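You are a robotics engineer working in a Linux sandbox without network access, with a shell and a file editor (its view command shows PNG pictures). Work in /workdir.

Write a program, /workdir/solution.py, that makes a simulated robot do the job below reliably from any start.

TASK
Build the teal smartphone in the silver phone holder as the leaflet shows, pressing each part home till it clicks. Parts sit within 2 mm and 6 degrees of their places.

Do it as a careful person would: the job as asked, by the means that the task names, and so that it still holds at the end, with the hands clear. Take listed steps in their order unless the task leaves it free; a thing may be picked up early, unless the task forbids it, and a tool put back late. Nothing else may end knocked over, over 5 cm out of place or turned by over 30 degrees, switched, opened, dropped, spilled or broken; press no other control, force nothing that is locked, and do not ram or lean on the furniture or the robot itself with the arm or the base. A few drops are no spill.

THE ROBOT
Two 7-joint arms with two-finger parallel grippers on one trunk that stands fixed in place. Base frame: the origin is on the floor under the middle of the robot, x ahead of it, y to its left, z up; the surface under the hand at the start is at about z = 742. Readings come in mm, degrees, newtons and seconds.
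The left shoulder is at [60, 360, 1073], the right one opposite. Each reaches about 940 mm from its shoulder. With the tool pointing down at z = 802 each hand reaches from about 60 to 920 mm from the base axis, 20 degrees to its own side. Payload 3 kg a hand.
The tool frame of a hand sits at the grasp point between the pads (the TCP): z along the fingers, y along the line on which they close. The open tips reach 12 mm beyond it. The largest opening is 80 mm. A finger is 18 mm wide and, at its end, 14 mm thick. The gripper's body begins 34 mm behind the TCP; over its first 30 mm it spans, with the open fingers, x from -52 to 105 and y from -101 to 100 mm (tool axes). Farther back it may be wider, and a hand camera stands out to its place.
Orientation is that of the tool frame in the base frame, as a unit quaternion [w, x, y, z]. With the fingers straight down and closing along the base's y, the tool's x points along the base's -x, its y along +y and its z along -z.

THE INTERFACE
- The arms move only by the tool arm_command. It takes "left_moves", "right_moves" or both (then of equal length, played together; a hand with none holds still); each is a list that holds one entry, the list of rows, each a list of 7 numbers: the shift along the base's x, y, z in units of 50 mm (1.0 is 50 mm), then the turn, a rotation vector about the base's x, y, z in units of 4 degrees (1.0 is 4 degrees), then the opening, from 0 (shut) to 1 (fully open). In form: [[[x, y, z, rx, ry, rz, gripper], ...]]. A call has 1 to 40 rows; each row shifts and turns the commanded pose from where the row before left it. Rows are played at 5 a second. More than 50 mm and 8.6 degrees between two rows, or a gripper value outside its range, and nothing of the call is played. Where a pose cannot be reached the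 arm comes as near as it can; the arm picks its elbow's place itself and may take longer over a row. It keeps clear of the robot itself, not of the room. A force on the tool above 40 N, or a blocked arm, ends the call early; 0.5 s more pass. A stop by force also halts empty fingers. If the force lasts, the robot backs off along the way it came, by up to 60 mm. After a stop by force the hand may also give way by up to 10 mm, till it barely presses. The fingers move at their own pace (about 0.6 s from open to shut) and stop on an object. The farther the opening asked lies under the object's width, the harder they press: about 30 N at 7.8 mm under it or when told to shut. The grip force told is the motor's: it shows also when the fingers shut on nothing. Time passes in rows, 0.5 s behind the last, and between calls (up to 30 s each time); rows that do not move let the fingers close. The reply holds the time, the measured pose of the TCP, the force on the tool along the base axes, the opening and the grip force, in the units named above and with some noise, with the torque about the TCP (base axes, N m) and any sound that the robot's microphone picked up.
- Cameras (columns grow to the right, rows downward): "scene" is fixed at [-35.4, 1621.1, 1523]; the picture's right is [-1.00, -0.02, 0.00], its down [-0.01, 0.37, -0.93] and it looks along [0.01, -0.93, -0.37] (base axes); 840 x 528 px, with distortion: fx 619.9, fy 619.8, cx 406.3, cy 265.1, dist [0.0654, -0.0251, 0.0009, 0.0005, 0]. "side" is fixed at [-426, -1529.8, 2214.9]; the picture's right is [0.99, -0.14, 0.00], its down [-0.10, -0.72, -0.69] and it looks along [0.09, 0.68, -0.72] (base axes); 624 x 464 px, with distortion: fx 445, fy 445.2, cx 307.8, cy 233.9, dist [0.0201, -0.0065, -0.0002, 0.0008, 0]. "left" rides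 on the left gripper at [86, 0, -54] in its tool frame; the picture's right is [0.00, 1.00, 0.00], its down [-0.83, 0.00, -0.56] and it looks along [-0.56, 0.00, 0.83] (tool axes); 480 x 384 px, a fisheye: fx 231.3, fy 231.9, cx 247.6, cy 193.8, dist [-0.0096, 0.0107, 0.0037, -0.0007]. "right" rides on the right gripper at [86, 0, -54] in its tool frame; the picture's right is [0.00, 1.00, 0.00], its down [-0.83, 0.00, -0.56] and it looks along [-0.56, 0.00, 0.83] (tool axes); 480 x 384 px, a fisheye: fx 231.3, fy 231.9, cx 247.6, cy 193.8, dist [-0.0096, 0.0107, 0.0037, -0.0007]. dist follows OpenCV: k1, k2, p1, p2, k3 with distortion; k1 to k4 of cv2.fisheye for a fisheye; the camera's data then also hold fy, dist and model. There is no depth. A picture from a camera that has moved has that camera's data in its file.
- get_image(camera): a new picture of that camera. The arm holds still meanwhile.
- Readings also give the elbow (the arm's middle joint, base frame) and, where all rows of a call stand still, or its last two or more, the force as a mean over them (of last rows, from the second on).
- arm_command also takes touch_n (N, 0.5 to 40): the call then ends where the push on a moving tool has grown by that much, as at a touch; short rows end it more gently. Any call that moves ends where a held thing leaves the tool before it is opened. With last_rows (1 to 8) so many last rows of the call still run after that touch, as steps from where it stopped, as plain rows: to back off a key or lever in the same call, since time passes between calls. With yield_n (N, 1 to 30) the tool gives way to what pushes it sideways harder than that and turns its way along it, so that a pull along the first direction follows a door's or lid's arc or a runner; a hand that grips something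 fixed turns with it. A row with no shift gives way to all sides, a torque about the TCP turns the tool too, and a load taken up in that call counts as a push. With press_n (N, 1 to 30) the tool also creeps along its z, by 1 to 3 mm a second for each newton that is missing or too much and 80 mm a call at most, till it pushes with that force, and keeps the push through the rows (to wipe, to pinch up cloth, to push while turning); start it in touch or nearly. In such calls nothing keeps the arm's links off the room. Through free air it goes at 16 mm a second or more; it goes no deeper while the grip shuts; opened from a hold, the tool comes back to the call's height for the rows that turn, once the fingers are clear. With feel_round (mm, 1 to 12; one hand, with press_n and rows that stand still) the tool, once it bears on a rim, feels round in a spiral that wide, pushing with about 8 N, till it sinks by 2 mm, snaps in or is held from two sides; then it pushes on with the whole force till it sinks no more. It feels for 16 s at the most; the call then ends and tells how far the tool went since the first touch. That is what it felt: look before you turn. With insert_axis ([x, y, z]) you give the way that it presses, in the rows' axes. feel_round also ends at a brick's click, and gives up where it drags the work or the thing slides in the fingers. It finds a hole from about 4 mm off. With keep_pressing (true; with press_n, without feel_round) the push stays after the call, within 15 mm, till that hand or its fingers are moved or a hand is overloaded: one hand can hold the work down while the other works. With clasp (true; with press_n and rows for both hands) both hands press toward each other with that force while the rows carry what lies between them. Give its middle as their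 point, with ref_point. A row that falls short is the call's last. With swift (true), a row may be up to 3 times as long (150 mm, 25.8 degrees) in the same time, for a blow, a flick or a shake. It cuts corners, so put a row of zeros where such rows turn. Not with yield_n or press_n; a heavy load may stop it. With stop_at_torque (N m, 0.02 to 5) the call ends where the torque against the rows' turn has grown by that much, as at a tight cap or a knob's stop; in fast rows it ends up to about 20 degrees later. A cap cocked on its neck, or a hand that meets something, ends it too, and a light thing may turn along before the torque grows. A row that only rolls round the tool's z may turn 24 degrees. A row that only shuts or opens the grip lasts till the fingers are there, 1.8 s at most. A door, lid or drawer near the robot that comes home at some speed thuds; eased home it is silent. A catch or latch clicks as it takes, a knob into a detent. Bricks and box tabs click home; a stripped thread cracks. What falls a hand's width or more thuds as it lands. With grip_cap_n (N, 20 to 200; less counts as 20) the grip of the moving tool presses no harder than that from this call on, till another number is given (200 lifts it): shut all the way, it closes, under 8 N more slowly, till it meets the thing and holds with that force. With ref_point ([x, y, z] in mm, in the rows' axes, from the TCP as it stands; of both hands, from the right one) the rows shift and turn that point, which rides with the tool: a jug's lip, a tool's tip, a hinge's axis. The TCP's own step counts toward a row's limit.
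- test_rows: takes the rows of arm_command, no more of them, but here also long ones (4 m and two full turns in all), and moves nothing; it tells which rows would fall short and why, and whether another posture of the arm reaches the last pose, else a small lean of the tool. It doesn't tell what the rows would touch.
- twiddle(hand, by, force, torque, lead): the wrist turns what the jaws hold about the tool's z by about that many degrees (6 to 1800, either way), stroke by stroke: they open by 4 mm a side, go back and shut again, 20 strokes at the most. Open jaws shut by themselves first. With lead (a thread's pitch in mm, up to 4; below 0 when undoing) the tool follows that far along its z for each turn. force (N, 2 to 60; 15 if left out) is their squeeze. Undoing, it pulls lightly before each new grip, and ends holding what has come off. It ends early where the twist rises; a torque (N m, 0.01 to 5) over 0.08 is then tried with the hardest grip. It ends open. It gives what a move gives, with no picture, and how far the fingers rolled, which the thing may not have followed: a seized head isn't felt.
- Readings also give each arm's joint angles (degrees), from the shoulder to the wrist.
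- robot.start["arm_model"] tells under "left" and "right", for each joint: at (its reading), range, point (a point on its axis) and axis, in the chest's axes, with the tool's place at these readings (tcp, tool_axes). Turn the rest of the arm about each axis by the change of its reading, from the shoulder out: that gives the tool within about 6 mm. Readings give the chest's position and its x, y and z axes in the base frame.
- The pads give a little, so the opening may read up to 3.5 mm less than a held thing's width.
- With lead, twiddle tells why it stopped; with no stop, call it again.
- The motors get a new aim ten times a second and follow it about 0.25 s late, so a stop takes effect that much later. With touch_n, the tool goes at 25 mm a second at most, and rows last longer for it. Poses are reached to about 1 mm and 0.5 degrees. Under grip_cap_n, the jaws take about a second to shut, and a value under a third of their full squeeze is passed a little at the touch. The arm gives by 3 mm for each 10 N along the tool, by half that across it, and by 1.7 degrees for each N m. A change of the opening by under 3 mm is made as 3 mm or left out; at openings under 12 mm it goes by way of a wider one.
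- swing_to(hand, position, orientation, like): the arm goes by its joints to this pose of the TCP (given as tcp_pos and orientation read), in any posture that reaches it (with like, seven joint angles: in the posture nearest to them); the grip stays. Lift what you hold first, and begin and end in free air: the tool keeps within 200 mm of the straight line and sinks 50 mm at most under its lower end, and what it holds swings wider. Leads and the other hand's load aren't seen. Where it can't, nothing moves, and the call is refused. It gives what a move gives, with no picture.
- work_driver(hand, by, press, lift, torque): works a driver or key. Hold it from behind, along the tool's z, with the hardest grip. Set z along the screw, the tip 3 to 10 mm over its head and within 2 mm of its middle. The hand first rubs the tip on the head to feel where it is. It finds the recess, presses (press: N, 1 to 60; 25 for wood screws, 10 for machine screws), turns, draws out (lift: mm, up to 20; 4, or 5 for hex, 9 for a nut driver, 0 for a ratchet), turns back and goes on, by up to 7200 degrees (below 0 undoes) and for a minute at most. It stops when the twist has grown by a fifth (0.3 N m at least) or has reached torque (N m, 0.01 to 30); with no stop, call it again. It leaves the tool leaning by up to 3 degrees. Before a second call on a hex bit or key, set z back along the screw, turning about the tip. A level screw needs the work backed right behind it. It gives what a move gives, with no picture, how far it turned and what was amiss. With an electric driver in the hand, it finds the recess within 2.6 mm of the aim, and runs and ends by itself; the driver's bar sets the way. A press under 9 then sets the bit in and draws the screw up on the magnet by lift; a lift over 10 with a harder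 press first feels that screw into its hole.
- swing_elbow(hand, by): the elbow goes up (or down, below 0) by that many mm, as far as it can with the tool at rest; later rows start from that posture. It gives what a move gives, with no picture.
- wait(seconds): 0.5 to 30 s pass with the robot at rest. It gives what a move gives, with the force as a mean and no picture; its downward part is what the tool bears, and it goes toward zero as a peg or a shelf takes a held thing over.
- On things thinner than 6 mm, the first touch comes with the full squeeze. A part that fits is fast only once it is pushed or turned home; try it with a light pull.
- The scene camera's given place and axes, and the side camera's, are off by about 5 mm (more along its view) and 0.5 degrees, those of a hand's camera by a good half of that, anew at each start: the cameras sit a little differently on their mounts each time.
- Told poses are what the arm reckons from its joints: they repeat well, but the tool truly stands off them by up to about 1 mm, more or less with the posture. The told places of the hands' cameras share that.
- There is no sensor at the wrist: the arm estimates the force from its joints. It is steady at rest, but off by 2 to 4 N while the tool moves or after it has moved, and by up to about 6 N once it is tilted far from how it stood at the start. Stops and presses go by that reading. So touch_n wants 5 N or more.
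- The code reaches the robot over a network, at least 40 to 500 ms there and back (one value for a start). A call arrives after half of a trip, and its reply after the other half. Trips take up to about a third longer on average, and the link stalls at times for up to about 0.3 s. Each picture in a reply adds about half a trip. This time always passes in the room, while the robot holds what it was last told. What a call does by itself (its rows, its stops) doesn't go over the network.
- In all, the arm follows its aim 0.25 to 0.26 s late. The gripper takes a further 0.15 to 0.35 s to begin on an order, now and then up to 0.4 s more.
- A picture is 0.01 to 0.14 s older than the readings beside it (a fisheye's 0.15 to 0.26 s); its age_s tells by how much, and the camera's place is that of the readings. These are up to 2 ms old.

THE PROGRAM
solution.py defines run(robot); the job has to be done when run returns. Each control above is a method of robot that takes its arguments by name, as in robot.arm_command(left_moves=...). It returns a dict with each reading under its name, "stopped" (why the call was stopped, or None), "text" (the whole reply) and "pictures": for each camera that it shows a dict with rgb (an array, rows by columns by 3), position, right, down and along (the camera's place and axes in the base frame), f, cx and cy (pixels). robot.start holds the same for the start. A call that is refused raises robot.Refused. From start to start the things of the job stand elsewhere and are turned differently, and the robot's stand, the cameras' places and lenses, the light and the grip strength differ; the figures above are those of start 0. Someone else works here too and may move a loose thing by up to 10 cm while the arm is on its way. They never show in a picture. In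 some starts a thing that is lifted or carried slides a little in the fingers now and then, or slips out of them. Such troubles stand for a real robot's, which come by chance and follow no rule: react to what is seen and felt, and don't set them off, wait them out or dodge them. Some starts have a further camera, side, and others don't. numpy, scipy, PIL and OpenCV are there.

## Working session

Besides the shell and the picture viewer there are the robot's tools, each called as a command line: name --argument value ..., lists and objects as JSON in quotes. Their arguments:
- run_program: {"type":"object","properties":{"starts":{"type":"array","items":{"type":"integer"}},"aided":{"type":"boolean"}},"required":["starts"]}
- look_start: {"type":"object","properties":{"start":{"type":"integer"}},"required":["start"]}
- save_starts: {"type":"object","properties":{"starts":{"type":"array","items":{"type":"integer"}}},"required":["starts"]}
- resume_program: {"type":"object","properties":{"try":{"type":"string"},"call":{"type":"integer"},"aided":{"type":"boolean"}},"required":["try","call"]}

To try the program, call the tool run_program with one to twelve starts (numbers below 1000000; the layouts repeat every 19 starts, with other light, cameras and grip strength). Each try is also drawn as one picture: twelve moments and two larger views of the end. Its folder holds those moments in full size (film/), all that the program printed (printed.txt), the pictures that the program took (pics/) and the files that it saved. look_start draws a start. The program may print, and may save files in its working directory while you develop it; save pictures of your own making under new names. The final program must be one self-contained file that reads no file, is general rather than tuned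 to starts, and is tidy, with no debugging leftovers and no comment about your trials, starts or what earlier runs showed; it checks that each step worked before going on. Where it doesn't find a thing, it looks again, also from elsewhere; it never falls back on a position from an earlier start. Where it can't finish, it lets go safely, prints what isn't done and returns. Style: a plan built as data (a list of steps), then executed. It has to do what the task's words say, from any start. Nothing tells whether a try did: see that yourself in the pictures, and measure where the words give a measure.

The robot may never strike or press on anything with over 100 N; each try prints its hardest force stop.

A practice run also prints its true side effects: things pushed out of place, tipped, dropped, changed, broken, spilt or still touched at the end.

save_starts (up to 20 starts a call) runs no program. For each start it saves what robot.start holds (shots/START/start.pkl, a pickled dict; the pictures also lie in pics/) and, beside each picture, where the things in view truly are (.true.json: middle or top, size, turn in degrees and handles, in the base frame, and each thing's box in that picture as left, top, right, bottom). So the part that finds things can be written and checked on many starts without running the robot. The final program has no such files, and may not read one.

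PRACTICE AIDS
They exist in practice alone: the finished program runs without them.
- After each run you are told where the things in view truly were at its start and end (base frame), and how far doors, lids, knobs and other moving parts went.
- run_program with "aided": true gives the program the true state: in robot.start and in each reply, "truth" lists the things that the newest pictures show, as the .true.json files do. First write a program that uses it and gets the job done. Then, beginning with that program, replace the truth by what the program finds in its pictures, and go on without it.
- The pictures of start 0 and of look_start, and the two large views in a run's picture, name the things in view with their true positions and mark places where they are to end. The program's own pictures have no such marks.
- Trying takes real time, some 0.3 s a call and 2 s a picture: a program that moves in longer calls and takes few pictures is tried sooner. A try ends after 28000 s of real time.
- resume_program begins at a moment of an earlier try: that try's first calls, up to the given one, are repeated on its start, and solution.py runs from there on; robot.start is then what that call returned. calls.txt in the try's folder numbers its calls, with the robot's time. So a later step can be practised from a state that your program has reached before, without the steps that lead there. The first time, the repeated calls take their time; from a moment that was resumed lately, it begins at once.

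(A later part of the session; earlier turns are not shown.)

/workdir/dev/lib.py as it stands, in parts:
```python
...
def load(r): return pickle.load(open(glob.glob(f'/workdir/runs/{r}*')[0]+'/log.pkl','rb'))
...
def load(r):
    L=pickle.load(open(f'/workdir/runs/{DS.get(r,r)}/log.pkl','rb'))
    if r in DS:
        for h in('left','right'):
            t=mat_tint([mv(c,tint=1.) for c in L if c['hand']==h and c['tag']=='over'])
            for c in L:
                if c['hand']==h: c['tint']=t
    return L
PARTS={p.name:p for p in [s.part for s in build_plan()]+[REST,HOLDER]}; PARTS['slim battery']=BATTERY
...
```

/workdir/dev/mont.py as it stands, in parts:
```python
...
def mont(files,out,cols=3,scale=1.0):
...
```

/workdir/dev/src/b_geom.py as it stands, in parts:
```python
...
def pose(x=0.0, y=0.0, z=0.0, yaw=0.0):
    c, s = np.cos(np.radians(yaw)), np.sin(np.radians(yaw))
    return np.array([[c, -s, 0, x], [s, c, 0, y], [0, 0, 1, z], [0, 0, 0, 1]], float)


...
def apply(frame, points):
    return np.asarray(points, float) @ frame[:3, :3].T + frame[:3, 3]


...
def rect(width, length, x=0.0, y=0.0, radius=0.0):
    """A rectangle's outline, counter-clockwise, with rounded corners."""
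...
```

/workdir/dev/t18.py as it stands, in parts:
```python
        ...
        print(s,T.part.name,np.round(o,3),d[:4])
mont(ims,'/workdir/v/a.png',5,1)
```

View /workdir/start0/pics/000_scene.png

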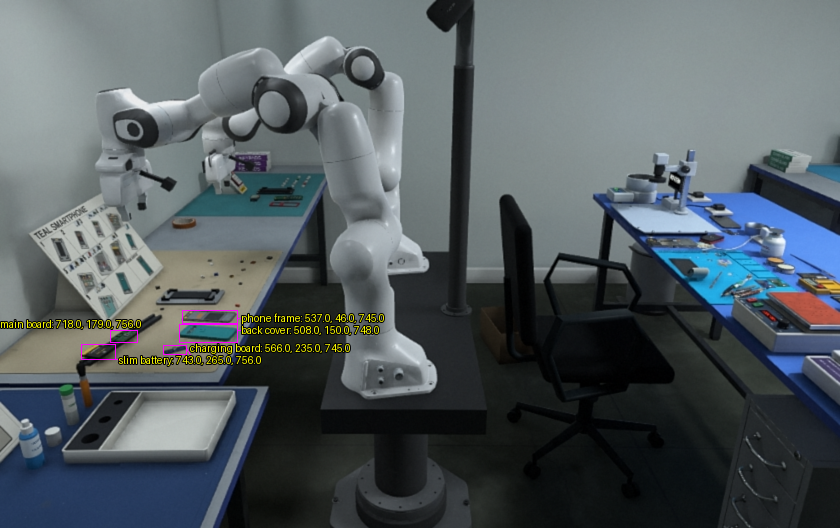

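```bash
cd /workdir/dev; cat > t19.py <<'E'
from lib import *
T=pickle.load(open('truth.pkl','rb')); print(type(T),len(T)); 
k=list(T)[0] if isinstance(T,dict) else 0
print(k,type(T[k])); print(str(T[k])[:1500])
L=load(3); print(L[0]['all'].keys()); print(L[0]['all']['main board']); print(L[0]['start'].keys())
E
python t19.py; ls ../shots ../shots/0 ../shots/0/pics; cat mont.py
```

```text
<class 'dict'> 19
0 <class 'list'>
[{'name': 'phone frame', 'centre': [537.0, 46.0, 745.0], 'size': [60.0, 140.0, 6.0], 'yaw': -97.0, 'tilt': 0, 'foot_top_z': [742.0, 748.0], 'box': [441, 188, 471, 197]}, {'name': 'main board', 'centre': [718.0, 179.0, 756.0], 'size': [53.0, 41.0, 6.0], 'yaw': -106.0, 'tilt': 0, 'foot_top_z': [753.0, 759.0], 'box': [475, 168, 485, 175]}, {'name': 'charging board', 'centre': [566.0, 235.0, 745.0], 'size': [53.0, 23.0, 6.0], 'yaw': 33.0, 'tilt': 0, 'foot_top_z': [742.0, 748.0], 'box': [443, 166, 452, 172]}, {'name': 'processor shield', 'centre': [515.0, -375.0, 744.0], 'size': [16.0, 14.0, 4.0], 'yaw': -106.0, 'tilt': 0, 'foot_top_z': [742.0, 746.0]}, {'name': 'radio shield', 'centre': [669.0, -393.0, 744.0], 'size': [13.0, 14.0, 4.0], 'yaw': -179.0, 'tilt': 0, 'foot_top_z': [742.0, 746.0]}, {'name': 'earpiece', 'centre': [647.0, -242.0, 745.0], 'size': [15.0, 7.0, 6.0], 'yaw': 136.0, 'tilt': 0, 'foot_top_z': [742.0, 748.0]}, {'name': 'main camera', 'centre': [757.0, -155.0, 745.0], 'size': [13.0, 13.0, 7.0], 'yaw': 26.0, 'tilt': 0, 'foot_top_z': [742.0, 749.0]}, {'name': 'wide camera', 'centre': [555.0, -247.0, 745.0], 'size': [11.0, 11.0, 6.0], 'yaw': -16.0, 'tilt': 0, 'foot_top_z': [742.0, 748.0]}, {'name': 'zoom camera', 'centre': [609.0, -263.0, 745.0], 'size': [11.0, 14.0, 7.0], 'yaw': -68.0, 'tilt': 0, 'foot_top_z': [742.0, 749.0]}, {'name': 'loudspeaker',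 'centre': [467.0, -417.0, 745.0], 'size': [17.0, 15.0, 6.0], 'yaw': -18.0, 'tilt': 0, 'foot_top_z': [742.0, 748.0]}, 
dict_keys(['phone frame', 'main board', 'charging board', 'processor shield', 'radio shield', 'earpiece', 'main camera', 'wide camera', 'zoom camera', 'loudspeaker', 'vibration unit', 'headphone port', 'slim battery', 'back cover', 'lens cap14', 'lens cap15', 'lens cap16', 'fingerprint reader', 'cleaning caddy', 'dust brush', 'swab tube', 'leaflet', 'spray cap', 'screen cleaner bottle', 'heat tape roll'])
{'name': 'main board', 'centre': [593.0, 174.0, 756.0], 'size': [53.0, 41.0, 6.0], 'yaw': -90.0, 'tilt': 0, 'foot_top_z': [753.0, 759.0]}
dict_keys(['stopped', 'clock', 'left_tcp_pos', 'left_orientation', 'left_force', 'left_torque', 'left_grip_width', 'left_finger_force', 'left_joint angles', 'left_elbow', 'right_tcp_pos', 'right_orientation', 'right_force', 'right_torque', 'right_grip_width', 'right_finger_force', 'right_joint angles', 'right_elbow', 'chest position', 'chest axes', 'truth', 'arm_model'])
../shots:
0
1
10
11
12
13
14
15
16
17
18
2
3
4
5
6
7
8
9

../shots/0:
pics
start.pkl

../shots/0/pics:
000_left.json
000_left.png
000_left.true.json
000_right.json
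000_right.png
000_right.true.json
000_scene.json
000_scene.png
000_scene.true.json
000_side.json
000_side.png
000_side.true.json
import sys,cv2,numpy as np
def mont(files,out,cols=3,scale=1.0):
    ims=[cv2.imread(f) if isinstance(f,str) else f for f in files]
    ims=[cv2.resize(i,None,fx=scale,fy=scale,interpolation=cv2.INTER_CUBIC if scale>1 else cv2.INTER_AREA) for i in ims]
    h=max(i.shape[0] for i in ims);w=max(i.shape[1] for i in ims)
    rows=(len(ims)+cols-1)//cols
    M=np.zeros((rows*h,cols*w,3),np.uint8)
    for k,i in enumerate(ims):
        M[k//cols*h:k//cols*h+i.shape[0],k%cols*w:k%cols*w+i.shape[1]]=i
    cv2.imwrite(out,M)
if __name__=='__main__':
    mont(sys.argv[4:],sys.argv[1],int(sys.argv[2]),float(sys.argv[3]))
```

```bash
cd /workdir/dev; cat > t19.py <<'E'
from lib import *
T=pickle.load(open('truth.pkl','rb')); ims=[]
for s in range(19):
    im=np.full((300,400,3),255,np.uint8); P=lambda p:np.round(np.c_[(450-p[:,1])*.38,(1000-p[:,0])*.38]).astype(np.int32)
    for t in T[s]:
        w,l=t['size'][:2]; o=apply(pose(*t['centre'][:2],0,t['yaw']),np.c_[rect(w,l),np.zeros(4)])
        col=(0,0,255) if t.get('tilt',0)>2 and t['name']!='leaflet' else (255,0,0) if t['name'] in PARTS else (150,150,150)
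        cv2.polylines(im,[P(o)],True,col,1)
        if t['name'] in PARTS and max(w,l)>30: cv2.putText(im,t['name'][:2]+t['name'].split()[-1][:1],tuple(P(o.mean(0)[None])[0]),0,.35,(0,120,0))
    for y in(-360,360): cv2.circle(im,tuple(P(np.array([[60,y]]))[0]),int(775*.38),(0,160,255),1)
    cv2.putText(im,str(s),(3,14),0,.5,(0,0,0)); cv2.rectangle(im,(0,0),(399,299),(0,0,0)); ims.append(im)
mont(ims,'/workdir/v/a.png',4,1)
E
python t19.py
```

```text
(no output)
```

View /workdir/v/a.png

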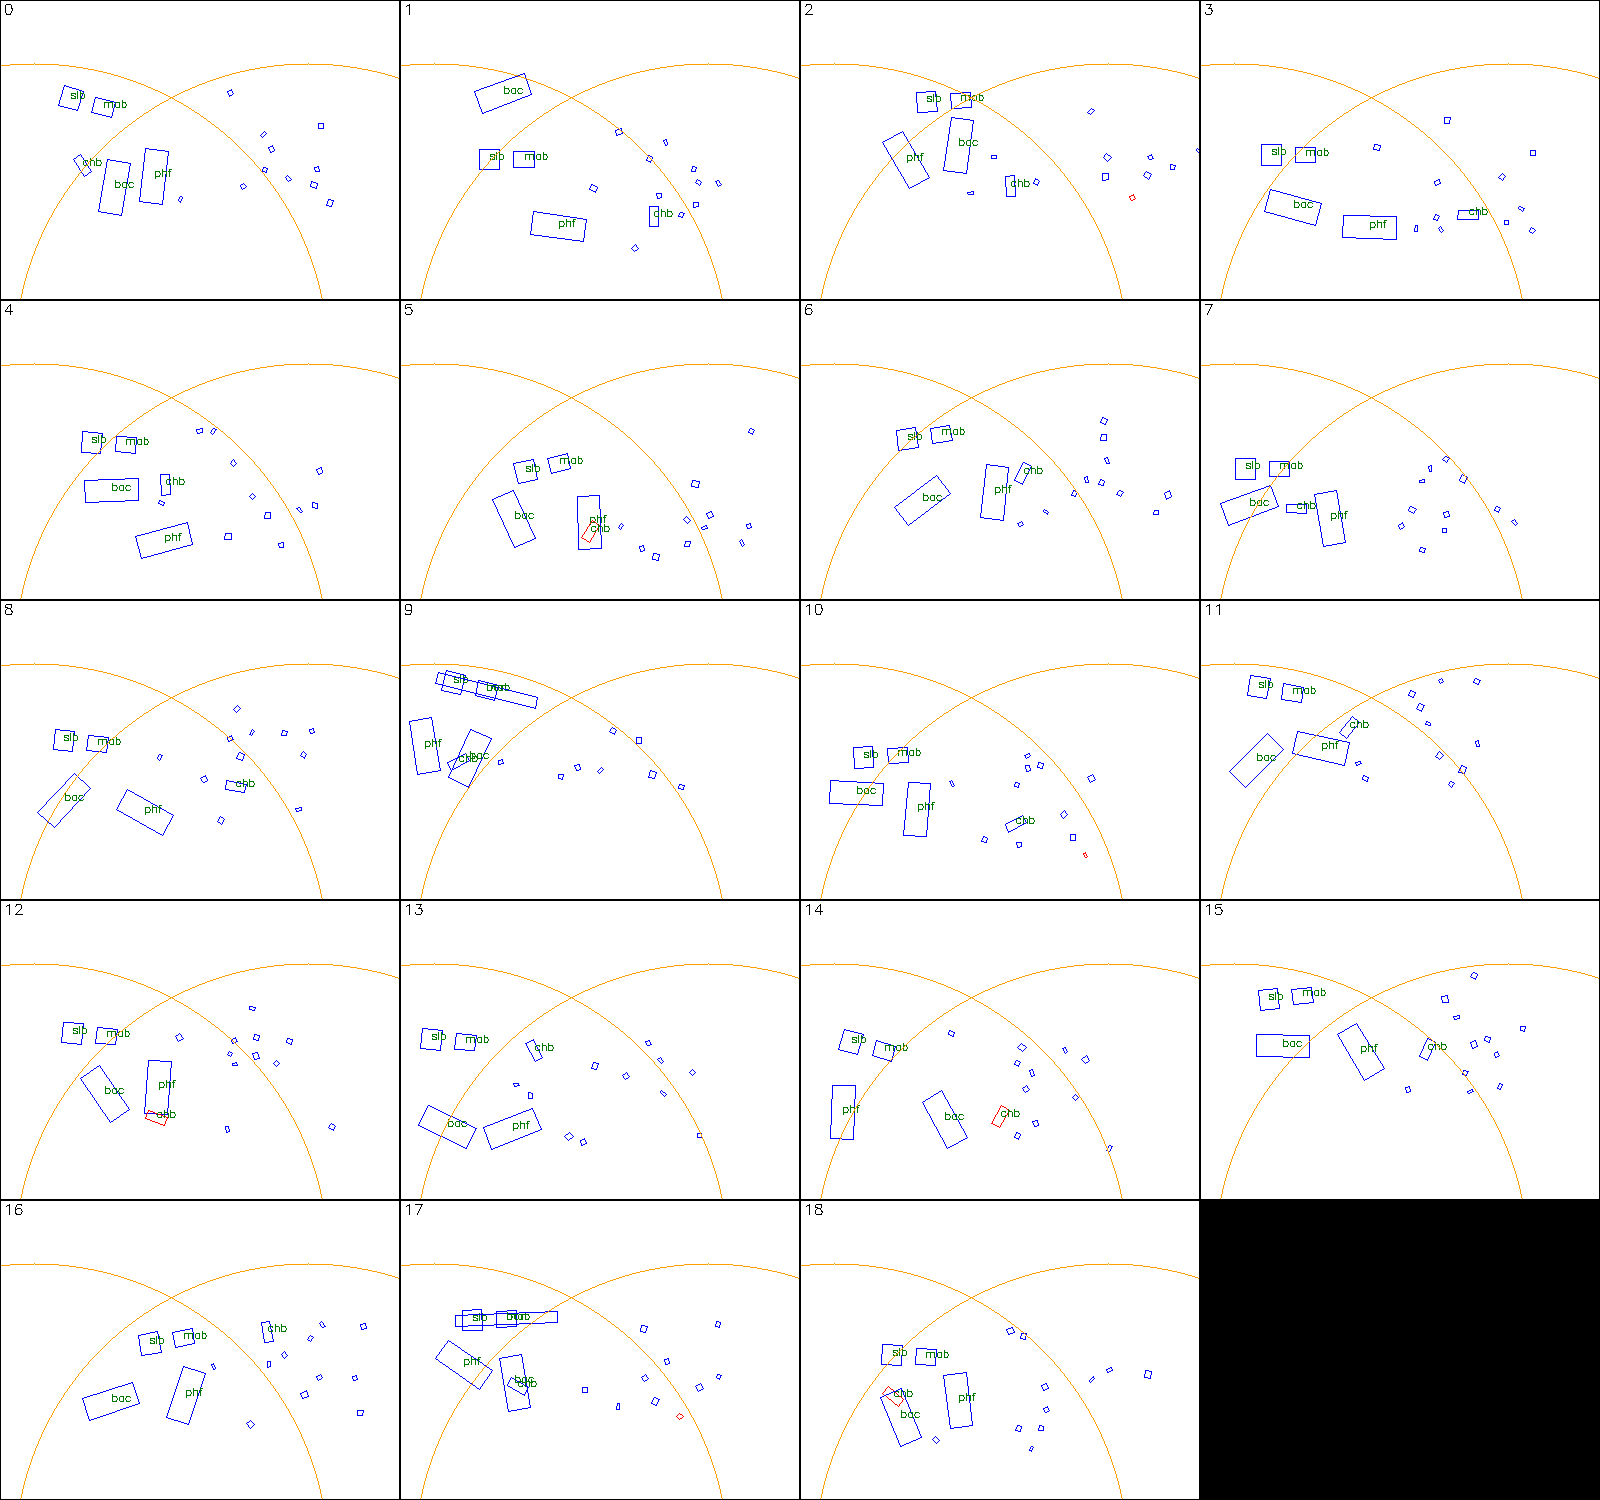

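```bash
cd /workdir/dev; cat > t20.py <<'E'
from lib import *
T=pickle.load(open('truth.pkl','rb'))
print([ [t['foot_top_z'][0] for t in T[s] if t['name']=='phone frame'] for s in range(19)])
for s in range(19):
    S=pickle.load(open(f'/workdir/shots/{s}/start.pkl','rb')); print(s,S['chest position'],S['left_tcp_pos'],S['right_tcp_pos'],np.round(S['left_orientation'],2),np.round(S['right_orientation'],2))
E
python t20.py; python t17.py; cat ../runs/016_start3/calls.txt | tail -5; ls ../runs/016_start3
```

```text
[[742.0], [742.0], [742.0], [742.0], [742.0], [742.0], [742.0], [742.0], [742.0], [742.0], [742.0], [742.0], [742.0], [742.0], [742.0], [742.0], [742.0], [742.0], [742.0]]
0 [-0.0, 0.2, 1073.2] [643.9, 160.3, 1089.8] [565.6, -301.6, 1033.5] [ 0. -0.  1.  0.] [0. 0. 1. 0.]
1 [-0.0, -0.2, 1072.9] [662.1, 140.8, 994.5] [495.3, -342.9, 1018.1] [ 0. -0.  1.  0.] [ 0. -0.  1. -0.]
2 [-0.0, 0.0, 1073.0] [478.9, 79.4, 1029.0] [507.1, -356.4, 1026.3] [0. 0. 1. 0.] [0. 0. 1. 0.]
3 [-0.0, 0.0, 1073.0] [522.5, 135.4, 986.6] [508.2, -325.9, 985.5] [0. 0. 1. 0.] [0. 0. 1. 0.]
4 [-0.2, -0.1, 1072.9] [670.9, 110.1, 1090.1] [539.2, -349.7, 1028.1] [ 0. -0.  1.  0.] [0. 0. 1. 0.]
5 [0.0, 0.1, 1073.0] [479.4, 74.1, 1016.1] [432.4, -415.9, 1000.9] [ 0. -0.  1.  0.] [0. 0. 1. 0.]
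6 [-0.1, -0.0, 1073.0] [601.1, 6.4, 1056.0] [392.8, -338.4, 994.2] [-0. -0.  1.  0.] [0. 0. 1. 0.]
7 [-0.0, -0.1, 1073.0] [574.4, 297.9, 1064.0] [587.7, -247.7, 1040.1] [0. 0. 1. 0.] [ 0. -0.  1. -0.]
8 [-0.2, -0.0, 1073.0] [551.2, 301.4, 1025.7] [606.7, -261.7, 993.3] [0. 0. 1. 0.] [0. 0. 1. 0.]
9 [-0.1, -0.2, 1073.1] [481.3, 293.1, 1073.9] [512.2, -127.2, 1048.1] [0. 0. 1. 0.] [-0. -0.  1. -0.]
10 [-0.1, 0.1, 1073.0] [577.9, 189.6, 1075.3] [469.2, -255.0, 995.0] [ 0. -0.  1.  0.] [ 0. -0.  1.  0.]
11 [-0.1, 0.0, 1073.1] [578.3, 280.1, 1035.7] [612.2, -282.2, 1044.5] [ 0. -0.  1.  0.] [ 0. -0.  1. -0.]
12 [-0.1, -0.1, 1073.0] [620.1, 172.3, 1026.3] [491.0, -286.3, 1027.0] [0. 0. 1. 0.] [ 0. -0.  1.  0.]
13 [-0.2, 0.0, 1073.0] [466.6, 229.8, 1081.2] [644.6, -132.2, 992.5] [ 0. -0.  1.  0.] [0. 0. 1. 0.]
14 [-0.0, -0.2, 1072.9] [428.8, 303.3, 1036.5] [576.0, -184.7, 1056.2] [ 0. -0.  1.  0.] [0. 0. 1. 0.]
15 [0.0, -0.1, 1073.1] [667.1, 207.7, 1077.2] [475.1, -223.7, 999.6] [0. 0. 1. 0.] [0. 0. 1. 0.]
16 [-0.1, 0.1, 1073.0] [482.6, 45.2, 984.1] [484.3, -454.6, 1033.6] [0. 0. 1. 0.] [ 0. -0.  1. -0.]
17 [-0.1, -0.0, 1073.0] [491.6, 152.2, 1012.0] [462.4, -267.9, 1065.0] [0. 0. 1. 0.] [0. 0. 1. 0.]
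18 [0.1, 0.0, 1073.1] [501.7, 149.3, 1033.8] [554.5, -291.0, 1027.5] [0. 0. 1. 0.] [0. 0. 1. 0.]
earpiece 4 min 1.46 worst margin 1.11 vibration unit xy 1.7 z 0.3 0.3 yaw 0.5 tilt [1. 2. 2.] 0.0 score 0.91
fingerprint reader 2 min 1.17 worst margin 0.89 radio shield xy 1.0 z 0.1 0.5 yaw 0.0 tilt [0. 1.] 0.0 score 0.79
headphone port 5 min 1.21 worst margin 0.95 vibration unit xy 1.1 z 0.8 0.4 yaw 2.1 tilt [ 8.  8. 11.] 0.0 score 0.85
lens cap 17 min 0.88 worst margin 0.53 vibration unit xy 1.4 z 0.9 0.6 yaw 0.0 tilt [5. 5. 8.] 12.0 score 0.85
loudspeaker 4 min 1.64 worst margin 1.09 zoom camera xy 1.1 z -0.1 0.2 yaw 1.0 tilt [4. 4. 4.] 0.0 score 0.87
main camera 8 min 1.47 worst margin 1.09 lens cap xy 1.0 z 0.5 0.2 yaw 2.2 tilt [5. 5. 6.] 0.0 score 0.86
processor shield 6 min 0.68 worst margin 0.09 radio shield xy 1.1 z 0.1 0.4 yaw 80.9 tilt [ 2.  4. 22.] 0.0 score 0.63
radio shield 9 min 1.05 worst margin 0.30 processor shield xy 0.9 z 0.3 0.4 yaw 87.8 tilt [ 2.  7. 11.] 0.0 score 0.75
vibration unit 12 min 1.43 worst margin 0.69 earpiece xy 1.6 z 0.2 0.3 yaw 2.6 tilt [2. 3. 7.] 0.0 score 0.86
wide camera 7 min 1.60 worst margin 1.36 lens cap xy 1.5 z 0.3 0.2 yaw 1.7 tilt [2. 2. 2.] 0.0 score 0.90
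zoom camera 7 min 1.40 worst margin 0.93 vibration unit xy 0.9 z 0.1 0.3 yaw 2.1 tilt [5. 5. 8.] 0.0 score 0.74
94 163.8 s arm_command
95 163.9 s get_image
96 166.9 s arm_command
97 167.0 s get_image
98 171.0 s arm_command
calls.txt
film
film.png
log.pkl
pics
printed.txt
solution.py
```

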